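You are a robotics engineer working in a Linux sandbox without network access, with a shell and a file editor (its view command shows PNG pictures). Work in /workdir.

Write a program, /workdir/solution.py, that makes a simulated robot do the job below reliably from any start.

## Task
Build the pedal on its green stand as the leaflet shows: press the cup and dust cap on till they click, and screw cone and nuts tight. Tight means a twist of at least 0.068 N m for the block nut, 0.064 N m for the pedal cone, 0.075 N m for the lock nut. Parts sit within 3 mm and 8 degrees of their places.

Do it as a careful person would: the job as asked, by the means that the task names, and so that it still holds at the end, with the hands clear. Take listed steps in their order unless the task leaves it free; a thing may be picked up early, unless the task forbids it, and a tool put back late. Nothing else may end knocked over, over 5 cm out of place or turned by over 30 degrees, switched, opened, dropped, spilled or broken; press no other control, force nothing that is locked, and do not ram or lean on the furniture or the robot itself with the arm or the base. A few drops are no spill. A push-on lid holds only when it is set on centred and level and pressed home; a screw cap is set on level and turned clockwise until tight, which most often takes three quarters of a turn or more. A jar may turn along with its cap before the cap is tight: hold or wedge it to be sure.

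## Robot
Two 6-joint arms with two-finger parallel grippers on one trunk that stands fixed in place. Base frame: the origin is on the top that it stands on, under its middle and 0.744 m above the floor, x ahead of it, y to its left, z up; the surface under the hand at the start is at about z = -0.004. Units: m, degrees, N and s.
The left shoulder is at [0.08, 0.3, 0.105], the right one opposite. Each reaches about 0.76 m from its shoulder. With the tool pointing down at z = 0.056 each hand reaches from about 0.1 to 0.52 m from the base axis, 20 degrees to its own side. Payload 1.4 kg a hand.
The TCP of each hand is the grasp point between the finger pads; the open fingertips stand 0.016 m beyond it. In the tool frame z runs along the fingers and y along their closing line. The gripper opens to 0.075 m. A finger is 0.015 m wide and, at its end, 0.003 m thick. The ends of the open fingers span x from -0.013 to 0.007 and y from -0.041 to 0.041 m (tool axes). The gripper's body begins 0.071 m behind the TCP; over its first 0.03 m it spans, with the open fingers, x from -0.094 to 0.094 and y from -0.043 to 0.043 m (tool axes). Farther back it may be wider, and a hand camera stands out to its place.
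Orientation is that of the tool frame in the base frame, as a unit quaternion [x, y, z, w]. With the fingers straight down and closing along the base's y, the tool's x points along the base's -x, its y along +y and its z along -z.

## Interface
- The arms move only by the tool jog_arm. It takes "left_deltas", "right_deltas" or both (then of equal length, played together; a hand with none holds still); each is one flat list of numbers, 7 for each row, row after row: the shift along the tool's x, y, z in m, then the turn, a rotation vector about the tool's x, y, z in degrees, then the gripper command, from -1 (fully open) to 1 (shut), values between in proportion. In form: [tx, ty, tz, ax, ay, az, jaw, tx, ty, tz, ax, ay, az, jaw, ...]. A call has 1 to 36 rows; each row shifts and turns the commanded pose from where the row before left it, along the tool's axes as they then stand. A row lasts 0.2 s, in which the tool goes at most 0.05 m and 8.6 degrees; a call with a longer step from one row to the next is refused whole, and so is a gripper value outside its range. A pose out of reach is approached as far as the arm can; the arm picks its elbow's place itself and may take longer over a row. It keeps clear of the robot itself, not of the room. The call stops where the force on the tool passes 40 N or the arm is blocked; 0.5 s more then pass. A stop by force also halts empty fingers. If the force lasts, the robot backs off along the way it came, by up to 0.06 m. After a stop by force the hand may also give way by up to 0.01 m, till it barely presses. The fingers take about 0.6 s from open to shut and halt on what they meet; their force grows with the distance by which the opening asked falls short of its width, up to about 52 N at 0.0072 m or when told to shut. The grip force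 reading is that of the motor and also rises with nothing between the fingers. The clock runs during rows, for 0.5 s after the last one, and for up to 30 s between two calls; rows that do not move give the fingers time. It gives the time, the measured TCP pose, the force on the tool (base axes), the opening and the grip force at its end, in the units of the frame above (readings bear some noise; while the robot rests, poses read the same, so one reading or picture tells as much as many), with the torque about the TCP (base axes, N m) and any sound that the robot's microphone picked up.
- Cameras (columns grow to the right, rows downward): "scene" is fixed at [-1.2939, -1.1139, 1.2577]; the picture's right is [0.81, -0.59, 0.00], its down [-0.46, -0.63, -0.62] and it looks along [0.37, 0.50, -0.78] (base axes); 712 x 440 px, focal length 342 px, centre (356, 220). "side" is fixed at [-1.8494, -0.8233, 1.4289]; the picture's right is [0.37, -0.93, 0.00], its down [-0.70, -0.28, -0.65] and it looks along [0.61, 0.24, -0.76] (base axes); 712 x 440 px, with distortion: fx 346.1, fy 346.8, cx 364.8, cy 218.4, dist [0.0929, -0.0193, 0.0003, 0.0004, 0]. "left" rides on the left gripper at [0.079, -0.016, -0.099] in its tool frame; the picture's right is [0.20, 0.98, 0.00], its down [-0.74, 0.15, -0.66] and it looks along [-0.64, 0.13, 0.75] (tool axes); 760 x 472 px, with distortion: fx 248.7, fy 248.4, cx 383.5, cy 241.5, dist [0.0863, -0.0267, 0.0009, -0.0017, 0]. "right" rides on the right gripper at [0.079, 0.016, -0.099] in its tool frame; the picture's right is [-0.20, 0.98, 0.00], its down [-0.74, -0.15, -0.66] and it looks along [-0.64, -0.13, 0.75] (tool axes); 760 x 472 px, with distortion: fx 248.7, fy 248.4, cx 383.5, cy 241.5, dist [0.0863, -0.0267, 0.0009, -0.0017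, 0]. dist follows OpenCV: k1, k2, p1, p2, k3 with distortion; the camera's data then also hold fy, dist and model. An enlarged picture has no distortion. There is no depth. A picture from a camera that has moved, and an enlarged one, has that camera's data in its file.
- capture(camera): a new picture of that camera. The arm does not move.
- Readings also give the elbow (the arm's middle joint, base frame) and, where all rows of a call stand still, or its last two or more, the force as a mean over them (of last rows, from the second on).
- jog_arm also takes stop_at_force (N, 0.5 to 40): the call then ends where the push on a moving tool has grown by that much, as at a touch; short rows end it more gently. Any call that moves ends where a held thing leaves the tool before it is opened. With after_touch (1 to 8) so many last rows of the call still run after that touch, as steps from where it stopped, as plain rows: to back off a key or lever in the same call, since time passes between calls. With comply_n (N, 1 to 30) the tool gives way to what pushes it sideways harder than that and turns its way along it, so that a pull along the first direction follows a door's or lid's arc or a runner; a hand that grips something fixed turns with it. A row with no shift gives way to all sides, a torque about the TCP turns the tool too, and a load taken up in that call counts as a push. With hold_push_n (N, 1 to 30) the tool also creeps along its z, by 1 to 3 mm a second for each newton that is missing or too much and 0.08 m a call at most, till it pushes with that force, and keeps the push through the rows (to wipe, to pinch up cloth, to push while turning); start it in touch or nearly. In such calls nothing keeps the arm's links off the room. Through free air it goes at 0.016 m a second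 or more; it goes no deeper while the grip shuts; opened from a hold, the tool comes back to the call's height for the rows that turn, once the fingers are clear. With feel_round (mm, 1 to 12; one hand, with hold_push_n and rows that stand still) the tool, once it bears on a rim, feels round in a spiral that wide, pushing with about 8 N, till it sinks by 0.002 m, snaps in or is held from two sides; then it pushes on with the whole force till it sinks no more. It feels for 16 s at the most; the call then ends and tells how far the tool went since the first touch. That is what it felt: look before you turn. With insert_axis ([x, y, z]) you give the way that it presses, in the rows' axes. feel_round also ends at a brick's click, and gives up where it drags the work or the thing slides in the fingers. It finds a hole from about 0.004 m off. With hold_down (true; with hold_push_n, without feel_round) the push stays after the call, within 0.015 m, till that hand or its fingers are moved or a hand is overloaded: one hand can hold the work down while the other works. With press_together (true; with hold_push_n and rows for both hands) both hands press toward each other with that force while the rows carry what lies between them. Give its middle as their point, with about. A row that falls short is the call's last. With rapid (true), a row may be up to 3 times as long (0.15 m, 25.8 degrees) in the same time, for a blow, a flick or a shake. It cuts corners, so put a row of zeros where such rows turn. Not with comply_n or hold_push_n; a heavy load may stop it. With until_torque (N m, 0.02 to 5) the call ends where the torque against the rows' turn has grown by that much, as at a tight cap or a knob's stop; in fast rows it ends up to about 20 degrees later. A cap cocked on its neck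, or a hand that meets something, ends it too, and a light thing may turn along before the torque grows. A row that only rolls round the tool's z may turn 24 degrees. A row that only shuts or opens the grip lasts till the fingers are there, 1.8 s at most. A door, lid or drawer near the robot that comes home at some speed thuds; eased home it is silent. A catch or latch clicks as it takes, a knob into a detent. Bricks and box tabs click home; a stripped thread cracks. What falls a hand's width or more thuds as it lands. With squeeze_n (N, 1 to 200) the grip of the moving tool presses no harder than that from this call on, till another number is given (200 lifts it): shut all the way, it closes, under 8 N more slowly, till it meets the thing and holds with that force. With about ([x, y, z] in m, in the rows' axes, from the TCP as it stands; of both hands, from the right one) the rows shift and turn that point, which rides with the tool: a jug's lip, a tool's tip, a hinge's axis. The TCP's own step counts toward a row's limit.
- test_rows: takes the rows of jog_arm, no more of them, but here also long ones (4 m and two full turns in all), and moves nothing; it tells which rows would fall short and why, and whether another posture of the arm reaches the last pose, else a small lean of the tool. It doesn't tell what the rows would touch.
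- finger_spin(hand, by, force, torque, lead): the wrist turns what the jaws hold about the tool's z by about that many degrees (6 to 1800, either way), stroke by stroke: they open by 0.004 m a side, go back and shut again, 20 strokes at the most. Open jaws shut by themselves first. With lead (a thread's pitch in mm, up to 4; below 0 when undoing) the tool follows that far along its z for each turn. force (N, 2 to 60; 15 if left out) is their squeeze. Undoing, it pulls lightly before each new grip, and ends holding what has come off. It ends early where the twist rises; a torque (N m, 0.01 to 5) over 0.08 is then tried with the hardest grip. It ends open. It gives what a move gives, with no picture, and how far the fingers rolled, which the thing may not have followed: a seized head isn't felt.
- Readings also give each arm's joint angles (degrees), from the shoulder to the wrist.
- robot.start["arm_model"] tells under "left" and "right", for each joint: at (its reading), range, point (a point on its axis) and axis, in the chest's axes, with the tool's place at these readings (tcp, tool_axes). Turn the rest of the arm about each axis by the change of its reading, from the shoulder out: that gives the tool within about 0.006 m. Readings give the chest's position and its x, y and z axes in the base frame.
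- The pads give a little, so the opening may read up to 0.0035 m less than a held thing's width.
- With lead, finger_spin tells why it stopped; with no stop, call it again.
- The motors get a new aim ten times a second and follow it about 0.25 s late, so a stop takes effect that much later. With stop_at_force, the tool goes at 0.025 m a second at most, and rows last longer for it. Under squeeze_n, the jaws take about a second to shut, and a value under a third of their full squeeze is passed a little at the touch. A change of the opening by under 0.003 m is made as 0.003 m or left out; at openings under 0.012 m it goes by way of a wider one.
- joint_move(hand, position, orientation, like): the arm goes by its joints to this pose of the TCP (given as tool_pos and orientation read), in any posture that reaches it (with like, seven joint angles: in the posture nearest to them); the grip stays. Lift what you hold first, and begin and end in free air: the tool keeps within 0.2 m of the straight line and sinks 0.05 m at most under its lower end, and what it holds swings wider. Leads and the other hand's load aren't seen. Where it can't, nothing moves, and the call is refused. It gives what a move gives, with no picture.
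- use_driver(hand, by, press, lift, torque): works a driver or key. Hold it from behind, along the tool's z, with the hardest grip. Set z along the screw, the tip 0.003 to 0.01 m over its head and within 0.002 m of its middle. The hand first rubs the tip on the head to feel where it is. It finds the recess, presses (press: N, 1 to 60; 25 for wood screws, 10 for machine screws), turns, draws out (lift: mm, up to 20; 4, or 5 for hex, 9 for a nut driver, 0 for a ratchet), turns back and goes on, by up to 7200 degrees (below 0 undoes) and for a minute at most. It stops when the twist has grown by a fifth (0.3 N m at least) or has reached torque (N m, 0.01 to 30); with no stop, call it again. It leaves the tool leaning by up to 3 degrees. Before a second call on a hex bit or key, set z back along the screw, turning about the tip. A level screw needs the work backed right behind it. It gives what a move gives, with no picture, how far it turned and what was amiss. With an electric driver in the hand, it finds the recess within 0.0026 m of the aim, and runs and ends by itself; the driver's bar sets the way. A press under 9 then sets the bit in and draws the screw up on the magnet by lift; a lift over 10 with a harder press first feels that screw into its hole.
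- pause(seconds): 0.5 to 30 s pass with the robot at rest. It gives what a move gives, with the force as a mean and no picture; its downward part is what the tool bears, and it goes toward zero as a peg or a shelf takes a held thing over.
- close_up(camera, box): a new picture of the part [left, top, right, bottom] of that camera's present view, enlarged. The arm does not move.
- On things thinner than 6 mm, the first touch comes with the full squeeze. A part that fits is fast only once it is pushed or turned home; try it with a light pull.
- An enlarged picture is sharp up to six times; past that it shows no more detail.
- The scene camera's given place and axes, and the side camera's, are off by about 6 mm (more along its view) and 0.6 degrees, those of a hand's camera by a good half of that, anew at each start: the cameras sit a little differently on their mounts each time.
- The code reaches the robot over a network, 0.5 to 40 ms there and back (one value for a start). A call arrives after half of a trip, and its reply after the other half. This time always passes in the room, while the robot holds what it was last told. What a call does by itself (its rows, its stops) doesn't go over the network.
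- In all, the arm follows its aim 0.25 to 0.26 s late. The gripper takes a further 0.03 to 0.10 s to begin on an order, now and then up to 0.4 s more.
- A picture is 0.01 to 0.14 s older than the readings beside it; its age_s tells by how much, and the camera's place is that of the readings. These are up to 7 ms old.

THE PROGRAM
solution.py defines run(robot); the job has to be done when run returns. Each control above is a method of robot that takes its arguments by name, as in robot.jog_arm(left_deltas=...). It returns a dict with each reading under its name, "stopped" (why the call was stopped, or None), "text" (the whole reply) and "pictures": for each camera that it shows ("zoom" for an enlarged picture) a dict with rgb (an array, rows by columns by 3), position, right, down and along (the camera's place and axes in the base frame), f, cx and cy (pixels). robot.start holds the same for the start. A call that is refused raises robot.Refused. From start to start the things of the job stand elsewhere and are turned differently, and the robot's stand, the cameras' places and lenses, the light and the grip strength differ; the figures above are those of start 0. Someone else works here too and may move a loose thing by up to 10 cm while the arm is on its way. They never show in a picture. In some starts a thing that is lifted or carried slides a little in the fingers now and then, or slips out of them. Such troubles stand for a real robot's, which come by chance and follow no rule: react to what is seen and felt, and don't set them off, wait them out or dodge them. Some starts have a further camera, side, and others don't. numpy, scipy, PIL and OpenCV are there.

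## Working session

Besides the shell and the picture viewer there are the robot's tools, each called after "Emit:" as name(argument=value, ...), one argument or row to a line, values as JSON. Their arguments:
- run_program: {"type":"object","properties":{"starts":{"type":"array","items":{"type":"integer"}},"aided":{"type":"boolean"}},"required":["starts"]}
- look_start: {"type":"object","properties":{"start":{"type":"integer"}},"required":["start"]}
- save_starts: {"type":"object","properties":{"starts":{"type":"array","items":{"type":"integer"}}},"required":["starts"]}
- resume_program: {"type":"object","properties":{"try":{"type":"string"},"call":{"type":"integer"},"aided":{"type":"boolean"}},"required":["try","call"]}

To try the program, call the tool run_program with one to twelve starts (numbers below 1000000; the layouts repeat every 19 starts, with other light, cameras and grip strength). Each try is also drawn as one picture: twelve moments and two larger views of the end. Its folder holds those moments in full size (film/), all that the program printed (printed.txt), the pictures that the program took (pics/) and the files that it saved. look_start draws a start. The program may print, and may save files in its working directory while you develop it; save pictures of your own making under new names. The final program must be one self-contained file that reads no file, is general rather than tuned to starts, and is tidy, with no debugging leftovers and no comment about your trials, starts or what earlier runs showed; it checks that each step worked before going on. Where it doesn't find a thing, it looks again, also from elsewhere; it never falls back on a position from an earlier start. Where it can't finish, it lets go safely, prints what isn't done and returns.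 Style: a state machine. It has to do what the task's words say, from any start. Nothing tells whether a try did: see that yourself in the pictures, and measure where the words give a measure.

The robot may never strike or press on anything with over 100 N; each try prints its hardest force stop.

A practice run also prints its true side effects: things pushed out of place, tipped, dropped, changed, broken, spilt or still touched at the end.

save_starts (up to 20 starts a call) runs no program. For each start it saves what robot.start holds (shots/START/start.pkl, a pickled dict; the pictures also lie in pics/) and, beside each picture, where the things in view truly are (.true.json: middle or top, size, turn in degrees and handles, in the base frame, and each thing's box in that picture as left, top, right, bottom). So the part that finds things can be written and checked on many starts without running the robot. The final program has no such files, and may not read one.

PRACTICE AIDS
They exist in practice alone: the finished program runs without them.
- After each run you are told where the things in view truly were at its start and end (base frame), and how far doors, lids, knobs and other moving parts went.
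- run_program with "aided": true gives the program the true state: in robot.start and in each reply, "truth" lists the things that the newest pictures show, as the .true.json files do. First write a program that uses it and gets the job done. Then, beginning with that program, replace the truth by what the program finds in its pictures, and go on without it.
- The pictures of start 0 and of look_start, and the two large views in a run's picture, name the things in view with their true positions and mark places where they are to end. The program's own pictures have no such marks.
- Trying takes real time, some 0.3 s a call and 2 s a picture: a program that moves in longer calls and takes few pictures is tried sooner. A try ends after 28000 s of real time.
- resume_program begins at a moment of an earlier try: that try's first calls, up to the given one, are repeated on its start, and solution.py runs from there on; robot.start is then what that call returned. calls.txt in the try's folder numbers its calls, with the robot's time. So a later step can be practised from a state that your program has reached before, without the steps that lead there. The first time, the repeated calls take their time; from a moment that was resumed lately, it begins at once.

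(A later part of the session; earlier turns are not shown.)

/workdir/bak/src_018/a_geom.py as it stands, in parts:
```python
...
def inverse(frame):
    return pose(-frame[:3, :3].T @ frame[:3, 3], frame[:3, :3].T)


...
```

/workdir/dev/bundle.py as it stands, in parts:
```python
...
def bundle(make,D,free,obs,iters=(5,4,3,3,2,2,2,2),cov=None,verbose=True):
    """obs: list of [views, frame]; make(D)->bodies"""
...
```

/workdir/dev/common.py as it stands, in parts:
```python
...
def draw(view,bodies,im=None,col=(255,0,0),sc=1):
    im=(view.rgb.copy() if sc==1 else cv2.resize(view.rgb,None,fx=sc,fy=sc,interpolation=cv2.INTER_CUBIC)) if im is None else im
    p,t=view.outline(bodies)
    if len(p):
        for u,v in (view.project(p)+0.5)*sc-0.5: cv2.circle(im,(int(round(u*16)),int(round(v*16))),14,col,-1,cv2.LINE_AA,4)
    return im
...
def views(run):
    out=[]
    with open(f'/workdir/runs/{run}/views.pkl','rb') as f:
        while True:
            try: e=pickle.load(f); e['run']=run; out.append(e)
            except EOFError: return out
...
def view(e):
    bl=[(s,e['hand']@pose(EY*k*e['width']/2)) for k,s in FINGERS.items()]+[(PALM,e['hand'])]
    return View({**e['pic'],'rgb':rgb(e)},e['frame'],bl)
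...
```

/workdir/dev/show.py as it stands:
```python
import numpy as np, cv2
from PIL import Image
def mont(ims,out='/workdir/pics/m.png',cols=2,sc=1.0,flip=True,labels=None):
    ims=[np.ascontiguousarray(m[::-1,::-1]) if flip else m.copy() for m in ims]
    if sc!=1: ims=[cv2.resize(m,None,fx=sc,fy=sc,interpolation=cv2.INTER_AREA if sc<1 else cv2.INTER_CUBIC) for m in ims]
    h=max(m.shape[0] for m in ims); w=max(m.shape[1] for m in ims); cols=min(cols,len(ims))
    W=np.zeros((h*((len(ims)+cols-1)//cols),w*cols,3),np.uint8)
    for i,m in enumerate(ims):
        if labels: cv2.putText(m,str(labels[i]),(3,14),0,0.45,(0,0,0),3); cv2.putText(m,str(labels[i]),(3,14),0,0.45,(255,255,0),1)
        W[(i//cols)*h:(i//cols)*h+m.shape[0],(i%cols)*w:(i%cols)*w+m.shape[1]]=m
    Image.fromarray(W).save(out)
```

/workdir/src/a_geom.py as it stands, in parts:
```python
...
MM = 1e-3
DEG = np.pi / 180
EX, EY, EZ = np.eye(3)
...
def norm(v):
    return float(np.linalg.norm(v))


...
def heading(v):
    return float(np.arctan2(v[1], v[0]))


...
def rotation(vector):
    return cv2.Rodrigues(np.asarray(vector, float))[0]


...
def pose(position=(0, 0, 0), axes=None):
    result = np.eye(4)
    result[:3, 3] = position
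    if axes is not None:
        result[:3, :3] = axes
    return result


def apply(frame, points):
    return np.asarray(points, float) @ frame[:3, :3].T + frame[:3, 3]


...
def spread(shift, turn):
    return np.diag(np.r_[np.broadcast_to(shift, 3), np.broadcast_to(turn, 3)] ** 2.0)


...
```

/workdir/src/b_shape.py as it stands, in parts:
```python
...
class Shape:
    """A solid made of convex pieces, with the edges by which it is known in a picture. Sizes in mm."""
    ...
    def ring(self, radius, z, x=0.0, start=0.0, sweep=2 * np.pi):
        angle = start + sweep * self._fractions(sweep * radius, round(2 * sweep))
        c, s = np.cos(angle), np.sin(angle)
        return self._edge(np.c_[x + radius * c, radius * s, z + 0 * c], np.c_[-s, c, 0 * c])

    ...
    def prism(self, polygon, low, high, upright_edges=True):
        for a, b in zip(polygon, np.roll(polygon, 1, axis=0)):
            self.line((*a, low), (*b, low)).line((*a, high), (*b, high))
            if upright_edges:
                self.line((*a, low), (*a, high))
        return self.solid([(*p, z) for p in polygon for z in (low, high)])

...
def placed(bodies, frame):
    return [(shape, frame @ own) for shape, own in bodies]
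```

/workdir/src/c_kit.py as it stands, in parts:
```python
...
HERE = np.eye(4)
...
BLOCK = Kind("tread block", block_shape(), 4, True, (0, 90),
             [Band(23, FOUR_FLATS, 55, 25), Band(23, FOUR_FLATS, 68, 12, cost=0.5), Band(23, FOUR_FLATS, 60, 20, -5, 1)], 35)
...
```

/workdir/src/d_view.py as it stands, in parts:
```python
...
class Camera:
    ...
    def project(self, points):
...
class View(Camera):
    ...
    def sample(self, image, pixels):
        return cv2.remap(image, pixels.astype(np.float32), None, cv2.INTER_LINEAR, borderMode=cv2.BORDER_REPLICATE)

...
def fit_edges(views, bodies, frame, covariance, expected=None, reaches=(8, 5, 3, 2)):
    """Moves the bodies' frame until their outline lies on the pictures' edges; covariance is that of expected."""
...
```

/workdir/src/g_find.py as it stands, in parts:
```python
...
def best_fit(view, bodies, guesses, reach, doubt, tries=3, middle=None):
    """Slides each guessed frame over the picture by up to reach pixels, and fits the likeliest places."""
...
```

View /workdir/pics/b_019_start10.png

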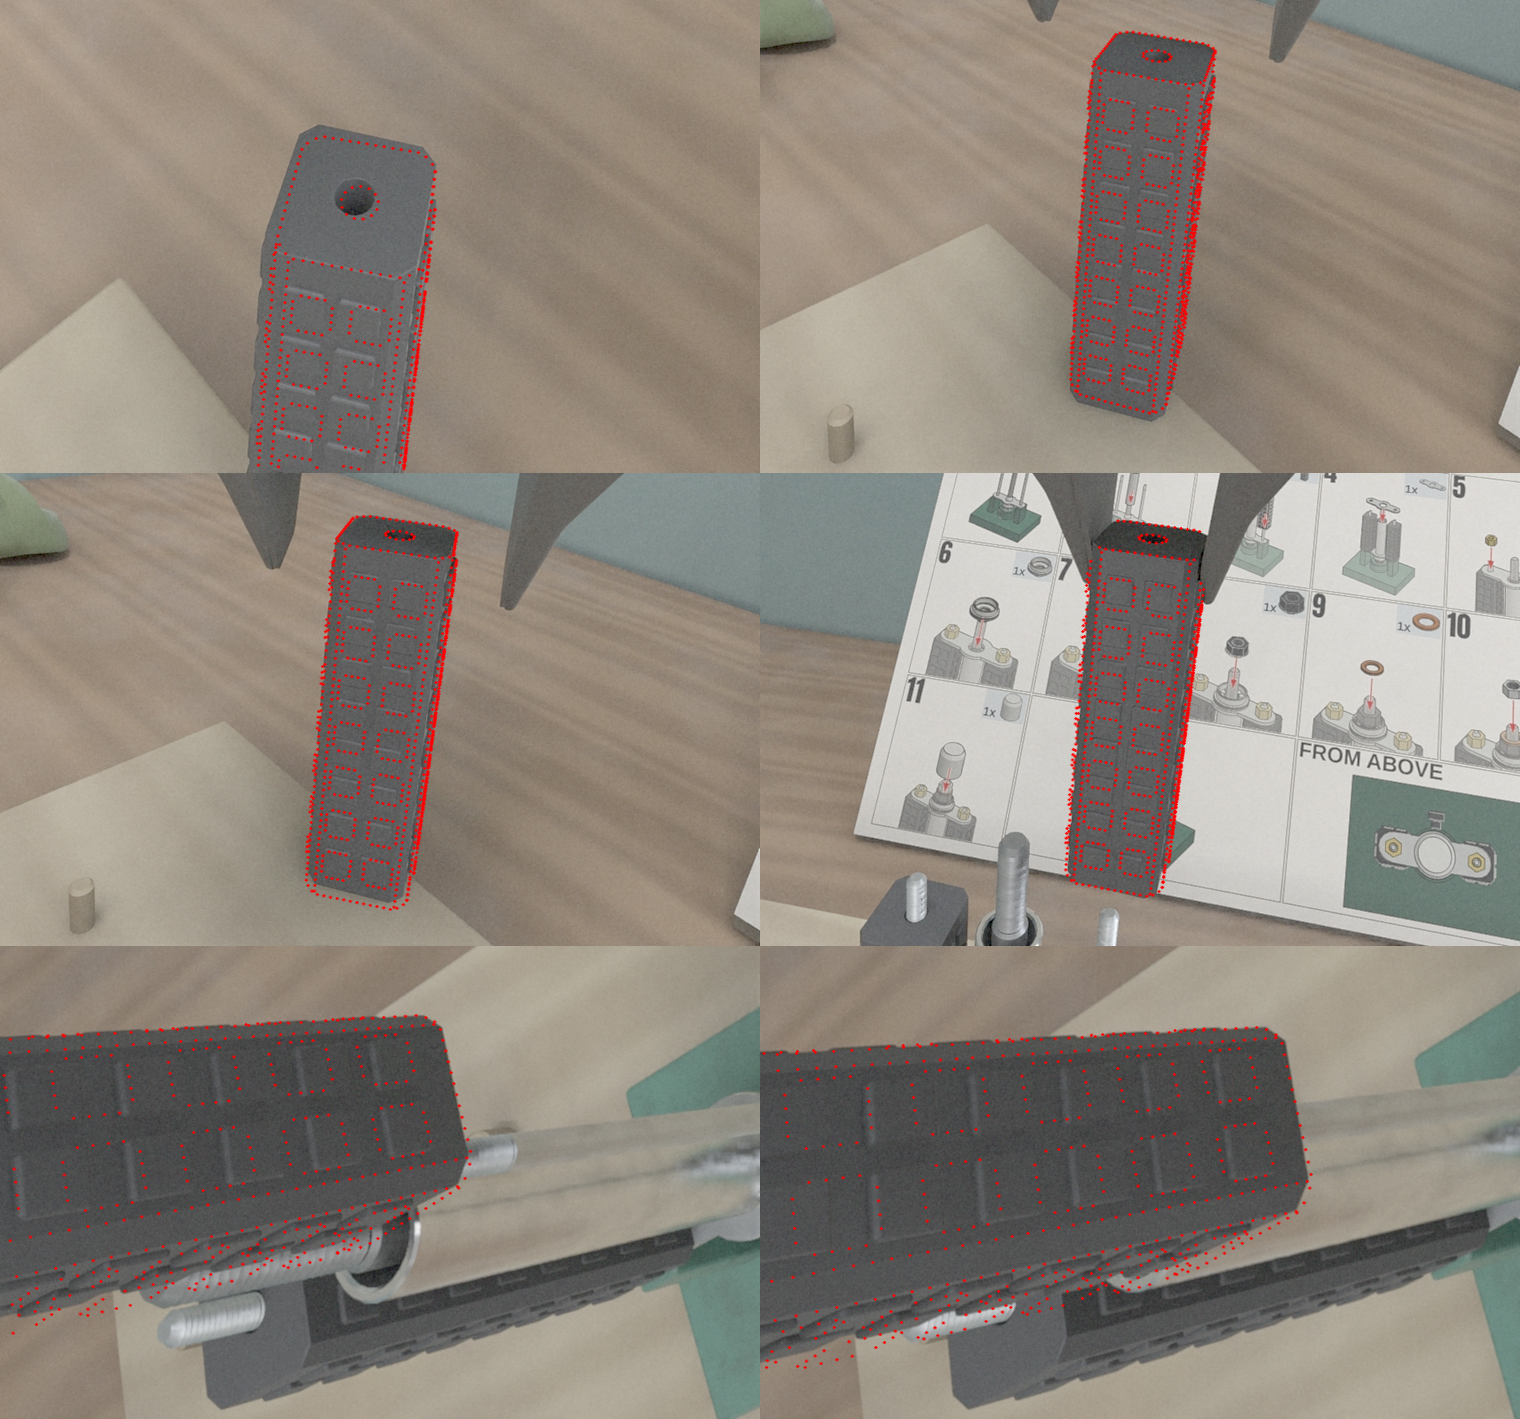

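View /workdir/pics/b_019_start1.png

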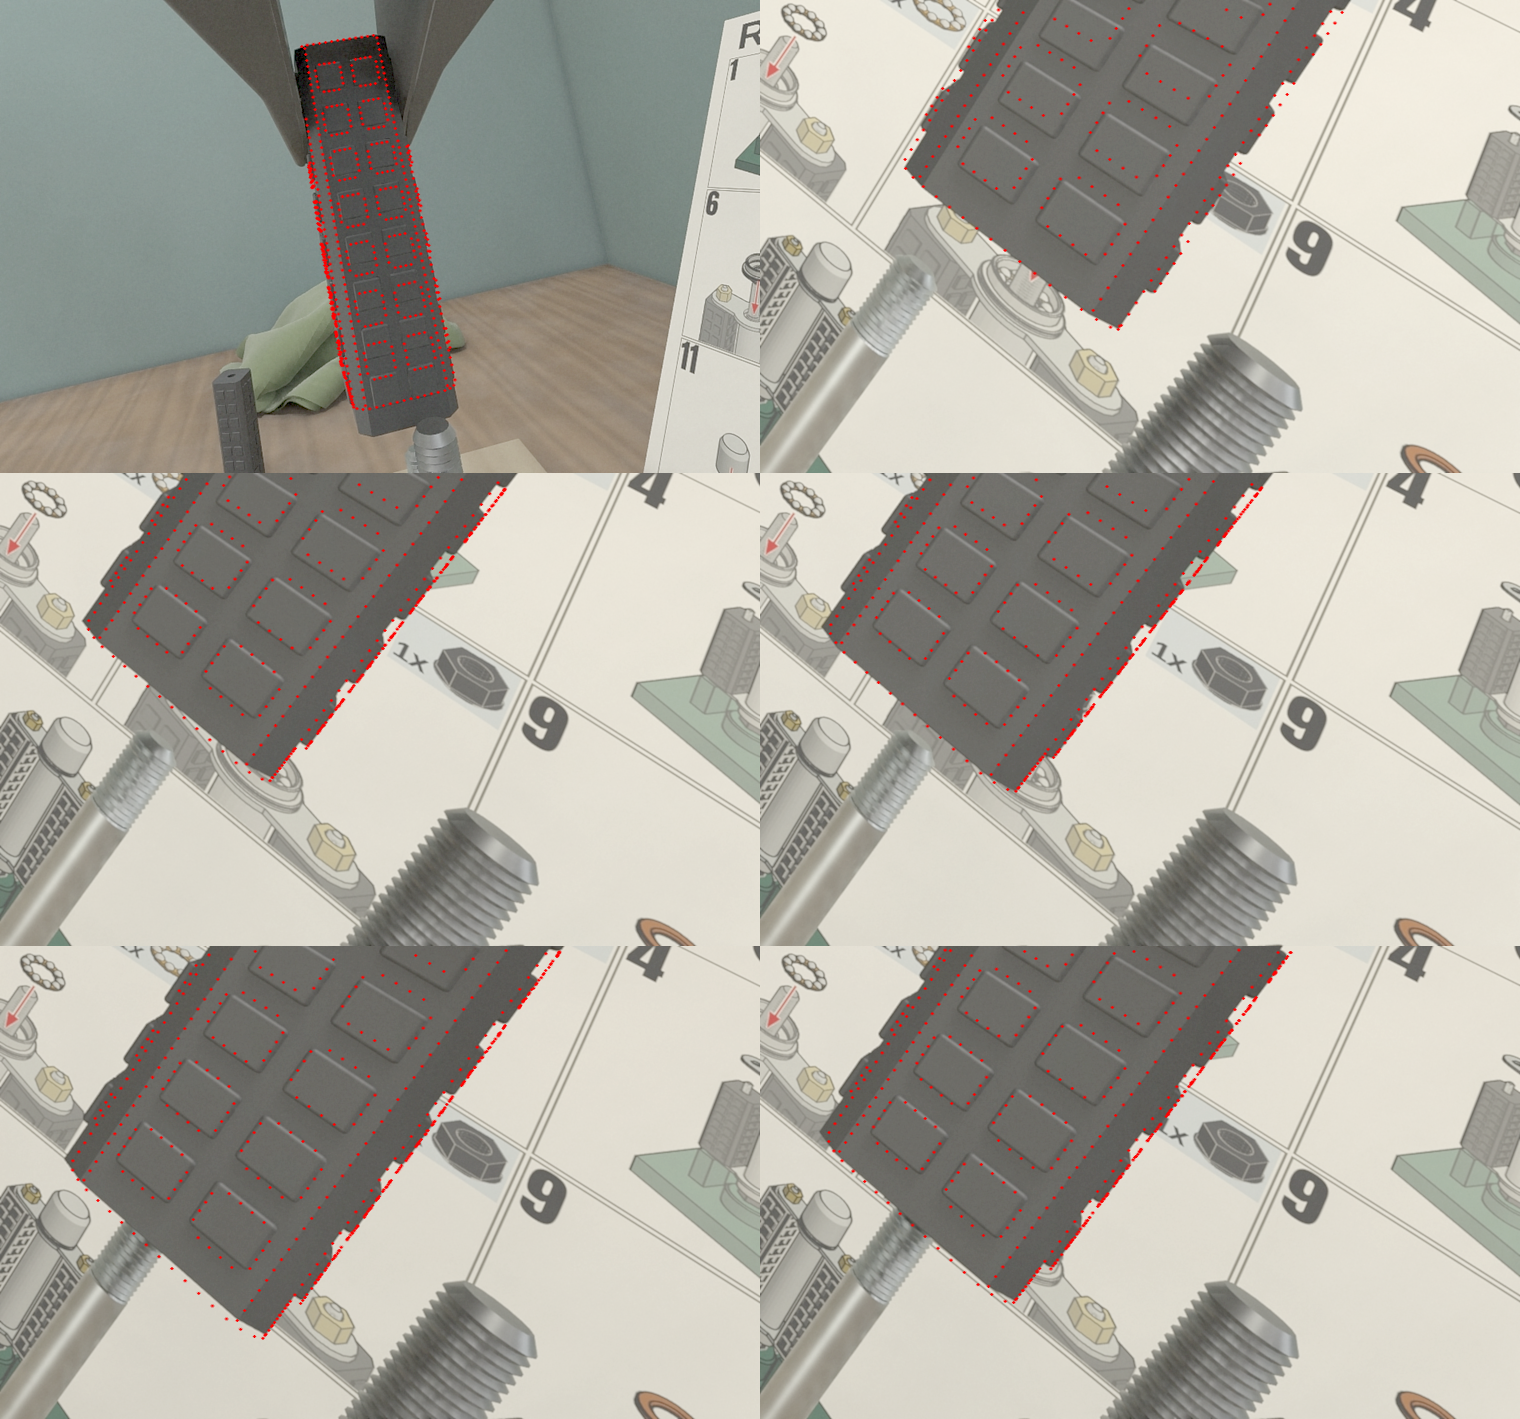

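```bash
cd /workdir/dev && cat > b22.py <<'E'
from bundle import *
def make(D):
    w,c=D['w'],D['c']
    corners=[(rotation(EZ*k*np.pi/2)@(w,y,0))[:2] for k in range(4) for y in (-c,c)]
    return [(Shape(.6).prism(corners,0,D['H'],False).ring(D['r'],0).ring(D['r'],D['H']),HERE)]
D=dict(w=11.3,c=9.0,H=80,r=2.86)
def frames(run,ns):
    V={e['n']:e for e in views(run)}; out=[]
    for n in ns:
        e=V.get(n) or V[n+1]; v=view(e); v.faint=0.008
        F=max([F for nm,F,h in e['parts'] if 'tread' in nm and F is not None],key=lambda F:-np.linalg.norm(F[:3,3]+F[:3,2]*.06-e['hand'][:3,3]) if not any(h for _,_,h in e['parts']) else F[2,3])
        F=best_fit(v,[(BLOCK.shape,HERE)],[F],30,lambda f:spread(3*MM,2*DEG)).frame
        f=max((fit_edges([v],make(D),F,spread(6*MM,4*DEG),None,r) for r in((20,14,10,8,6,4,3),(12,10,8,6,4,3),(8,6,4,3,3))),key=lambda f:f.score); print(n,'%.2f'%f.score,end='; ')
        out.append([[v],f.frame])
    return out
obs=frames('019_start10',[74,75,76,77,94,95,96,97,100])+frames('019_start1',[79,80,81])
D2=bundle(make,D,['w','c','r'],obs,iters=(6,5,4,3,3,3,3),cov=spread(15*MM,13*DEG))
pickle.dump((D2,[(o[0][0].rgb,o[0][0].frame,o[0][0].focal,o[0][0].centre,o[1]) for o in obs]),open('/tmp/b22.pkl','wb'))
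ims=[];fl=[]
for (v,),F in obs:
    g=(255*(v.rgb/255.)**.5).astype(np.uint8)
    c=v.project(apply(F,(0,0,.04)))[0].astype(int); x=int(np.clip(c[0]-130,0,500))
    ims.append(draw(v,placed(make(D2),F),g.copy())[:,x:x+260][::-1,::-1])
    eye=apply(inverse(F),v.eye); k=round(heading(eye)/(np.pi/2)); R=pose(axes=rotation(EZ*k*np.pi/2))
    Z,Y=np.mgrid[82:-2:-.1,-13:13:.1]
    px=v.project(apply(F@R,np.c_[12+0*Y.ravel(),Y.ravel(),Z.ravel()]*MM)).reshape(*Y.shape,2)
    r=v.sample(v.tone[...,0],px); m=np.median(r[100:-100,50:-50]); fl.append(np.clip(128+(r-m)*500,0,255).astype(np.uint8))
cv2.imwrite('/workdir/pics/m.png',np.vstack([np.hstack(ims[i:i+6]) for i in(0,6)])[:,:,::-1])
cv2.imwrite('/workdir/pics/m2.png',np.hstack([fl[i] for i in(0,2,4,6,9,11)]))
E
time python3 b22.py
```

```text
74 0.80; 75 0.80; 76 0.81; 77 0.80; 94 0.81; 95 0.80; 96 0.79; 97 0.78; 100 0.82; 79 0.84; 80 0.84; 81 0.85; score 0.839 w=11.11 c=8.38 r=2.90
real	0m3.155s
user	0m3.448s
sys	0m0.174s
```

View /workdir/pics/m.png

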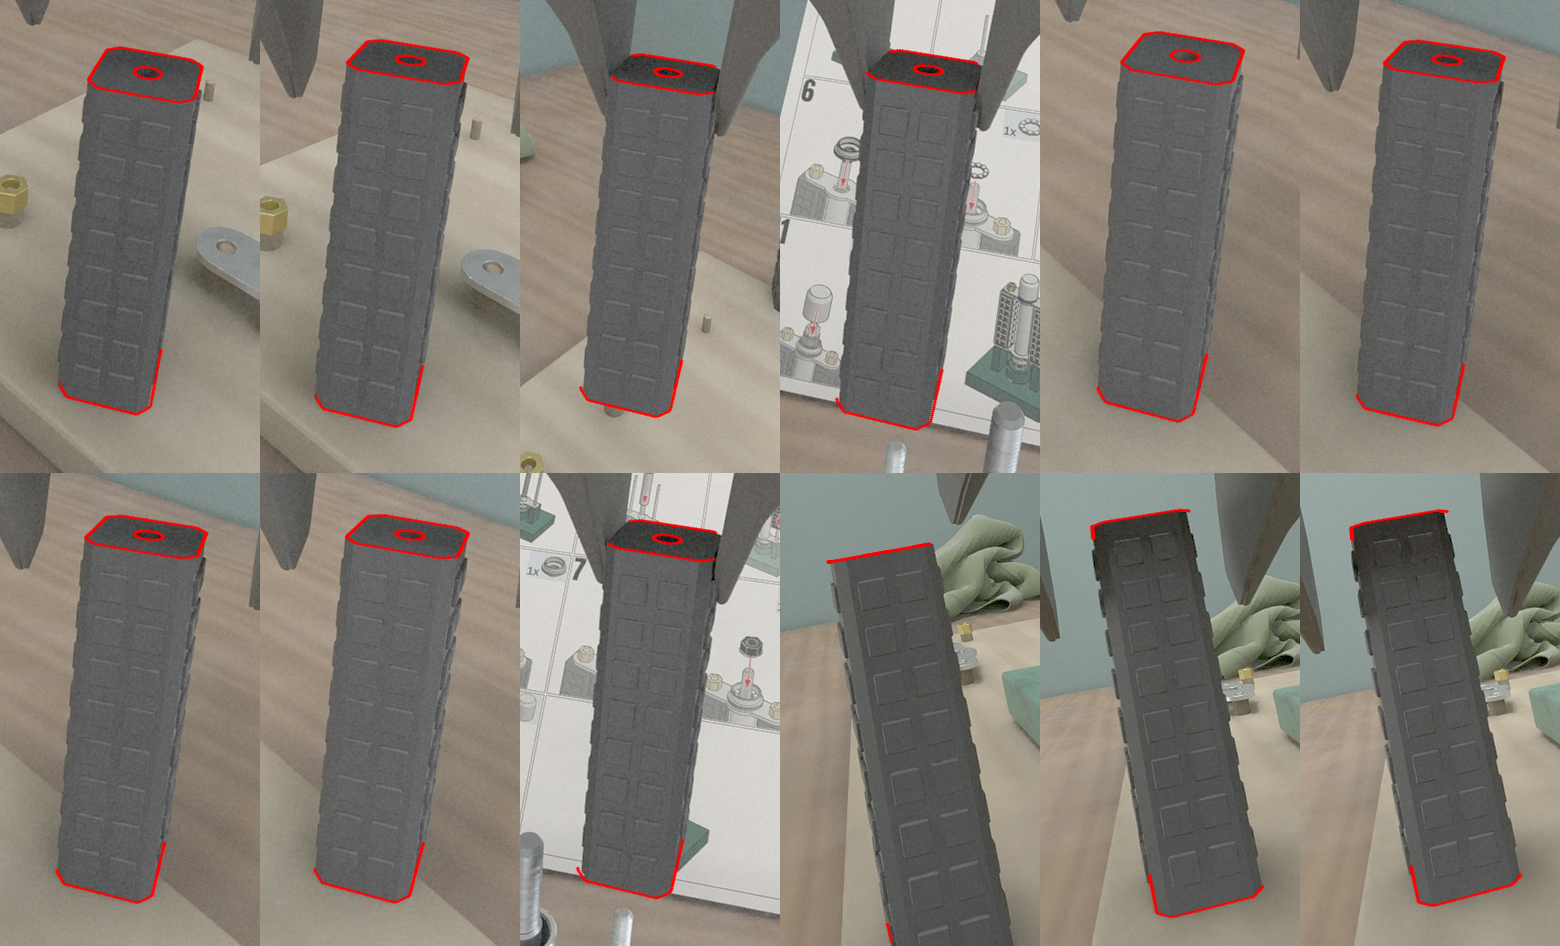

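View /workdir/pics/m2.png

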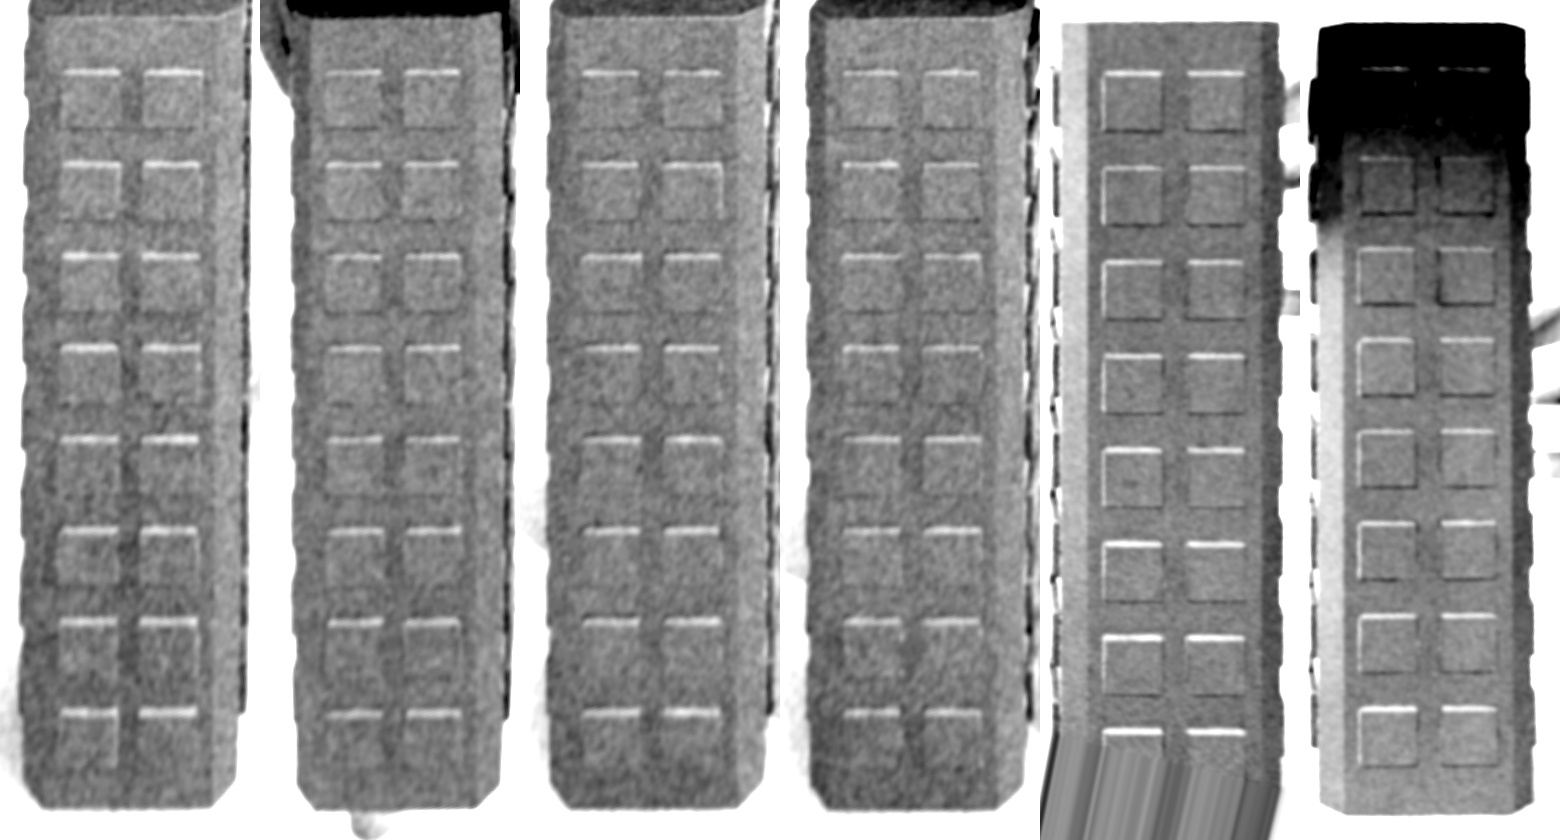

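```bash
cd /workdir/dev; ./st 019_start7 | cut -c1-300; python3 tr.py 019_start7 80 135 block | grep -v patch | cut -c1-170 | tail -32; python3 - <<'E'
from common import *
V={e['n']:e for e in views('019_start7')}
for n in (110,116,120,124,128):
    e=V.get(n) or V[n+1]
    print(n,[(t['name'],np.round(np.array(t['centre'])*1e3).tolist(),t.get('tilt'),t['yaw'],t['size'] if 'size' in t else '') for t in e['truth'] if t['name'] in('barrel','pedal stand','pedal barrel') or 'tread' in t['name']])
E
```

```text
# 019_start7
barrel  set_u152 find61 pick38 put_o47 check0 [190 298s 432w 50c p85]
tread block  pick61 put_o54 check0 pick11 <the tread block is not where it was p117> recov6 pick34 put_o55 check0 [389 519s 831w 79c p155]
 find!thud 993 <the tread block is nowhere to be seen p358> recov5 find694 <TIME UP p443> <END p443> [924 2211s 3131w 661c p443]
 101l:.41 102r:.46 at [-25.8 2.0 150.7] lean [-0.0 -0.6] yaw 0.9  T(-26 0 foot 150 tilt 1 yaw 178)
 103l:.41 104r:.46 at [-25.9 2.0 150.8] lean [0. -0.6] yaw 1.1  T(-26 0 foot 150 tilt 1 yaw 178)
 entering
 105l:.49 106r:.40 at [-25.7 -1.1 142.2] lean [-0.1 1.7] yaw 0.8  T(-26 -1 foot 141 tilt 0 yaw 178)
 entered True
 107l:.53 108r:.34 at [-26.1 0.8 113.9] lean [0.4 -1.2] yaw -0.3  T(-26 -1 foot 113 tilt 2 yaw 177)
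 109l:.59 110r:.58 at [-26.1 -0.3 81.7] lean [0.3 -1.1] yaw 0.0  T(-26 -1 foot 81 tilt 1 yaw 177)
 111l:.56 112r:.64 at [-26.0 -1.0 68.6] lean [0.0 -0.4] yaw 0.0  T(-26 -1 foot 69 tilt 0 yaw 177)
[289 413s 631w 61c p113] == CHECK tread block
 released
 113l:.58 114r:.62 at [-25.8 -1.1 56.6] lean [0.1 0.0] yaw 68.8  T(-26 -1 foot 56 tilt 0 yaw 177)
[291 413s 633w 62c p115] == PICK tread block
 115r:.19 116r:.17
[295 424s 647w 65c p117] SETBACK PICK Setback('the tread block is not where it was')
[295 424s 647w 65c p117] == RECOVER tread block
[300 430s 651w 65c p117] == DECIDE tread block
[300 430s 651w 65c p117] == PICK tread block
 117l:.51 118l:.44 119l:.49 120l:.48
 grasp left [-0.78 -0.77 0.32 0.63 -0.59 0.31] width 0.0221 0.023 29.1
 121l:.51
 hold True 0.0221 [33.8 -0.4 79.05] [-0.46 0.01 -0.89]
[321 464s 689w 70c p122] == PUT_ON tread block
 122l:.57
 hold True 0.0223 [33.97 -0.43 78.64] [-0.45 0.01 -0.89]
 123l:.44 124r:.42 at [-24.9 1.8 171.2] lean [-0.2 -0.3] yaw 0.4  T(-25 -1 foot 170 tilt 1 yaw 178)
 125l:.41 126r:.57 at [-25.6 3.2 156.6] lean [0.4 -1.5] yaw 0.1  T(-26 2 foot 155 tilt 2 yaw 178)
 127l:.40 128r:.58 at [-25.9 4.5 155.7] lean [0.6 -1.7] yaw -0.1  T(-25 3 foot 154 tilt 2 yaw 177)
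 129l:.42 130r:.59 at [-25.8 1.9 152.6] lean [0.5 -0.7] yaw -1.4  T(-25 1 foot 151 tilt 1 yaw 176)
 131l:.40 132r:.57 at [-27.1 1.8 150.6] lean [1.1 -0.4] yaw -2.6  T(-27 1 foot 149 tilt 1 yaw 175)
 133l:.41 134r:.60 at [-25.3 1.6 150.4] lean [0.3 -0.5] yaw -1.0  T(-25 1 foot 149 tilt 1 yaw 177)
 135l:.43 at [-25.6 1.6 150.5] lean [0.5 -0.5] yaw -1.3  T(-25 1 foot 149 tilt 1 yaw 176)
 entering
110 [('tread block', [261.0, 186.0, 49.0], 0, 52.0, [0.024, 0.024, 0.08]), ('tread block', [336.0, 122.0, 130.0], 1, 55.0, [0.024, 0.024, 0.08]), ('pedal stand', [323.0, 100.0, 91.0], 0, -122.0, [0.11, 0.08, 0.165])]
116 [('tread block', [261.0, 186.0, 49.0], 0, 52.0, [0.024, 0.024, 0.08]), ('tread block', [336.0, 123.0, 105.0], 0, 55.0, [0.024, 0.024, 0.08]), ('pedal stand', [323.0, 100.0, 91.0], 0, -122.0, [0.11, 0.08, 0.165])]
120 [('tread block', [261.0, 186.0, 49.0], 0, 52.0, [0.024, 0.024, 0.08]), ('tread block', [336.0, 123.0, 105.0], 0, 55.0, [0.024, 0.024, 0.08]), ('pedal stand', [323.0, 100.0, 91.0], 0, -122.0, [0.11, 0.08, 0.165])]
124 [('tread block', [335.0, 122.0, 219.0], 1, 56.0, [0.024, 0.024, 0.08]), ('tread block', [336.0, 123.0, 105.0], 0, 55.0, [0.024, 0.024, 0.08]), ('pedal stand', [323.0, 100.0, 91.0], 0, -122.0, [0.11, 0.08, 0.165])]
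128 [('tread block', [339.0, 120.0, 203.0], 2, 55.0, [0.024, 0.024, 0.08]), ('tread block', [336.0, 123.0, 105.0], 0, 55.0, [0.024, 0.024, 0.08]), ('pedal stand', [323.0, 100.0, 91.0], 0, -122.0, [0.11, 0.08, 0.165])]
```

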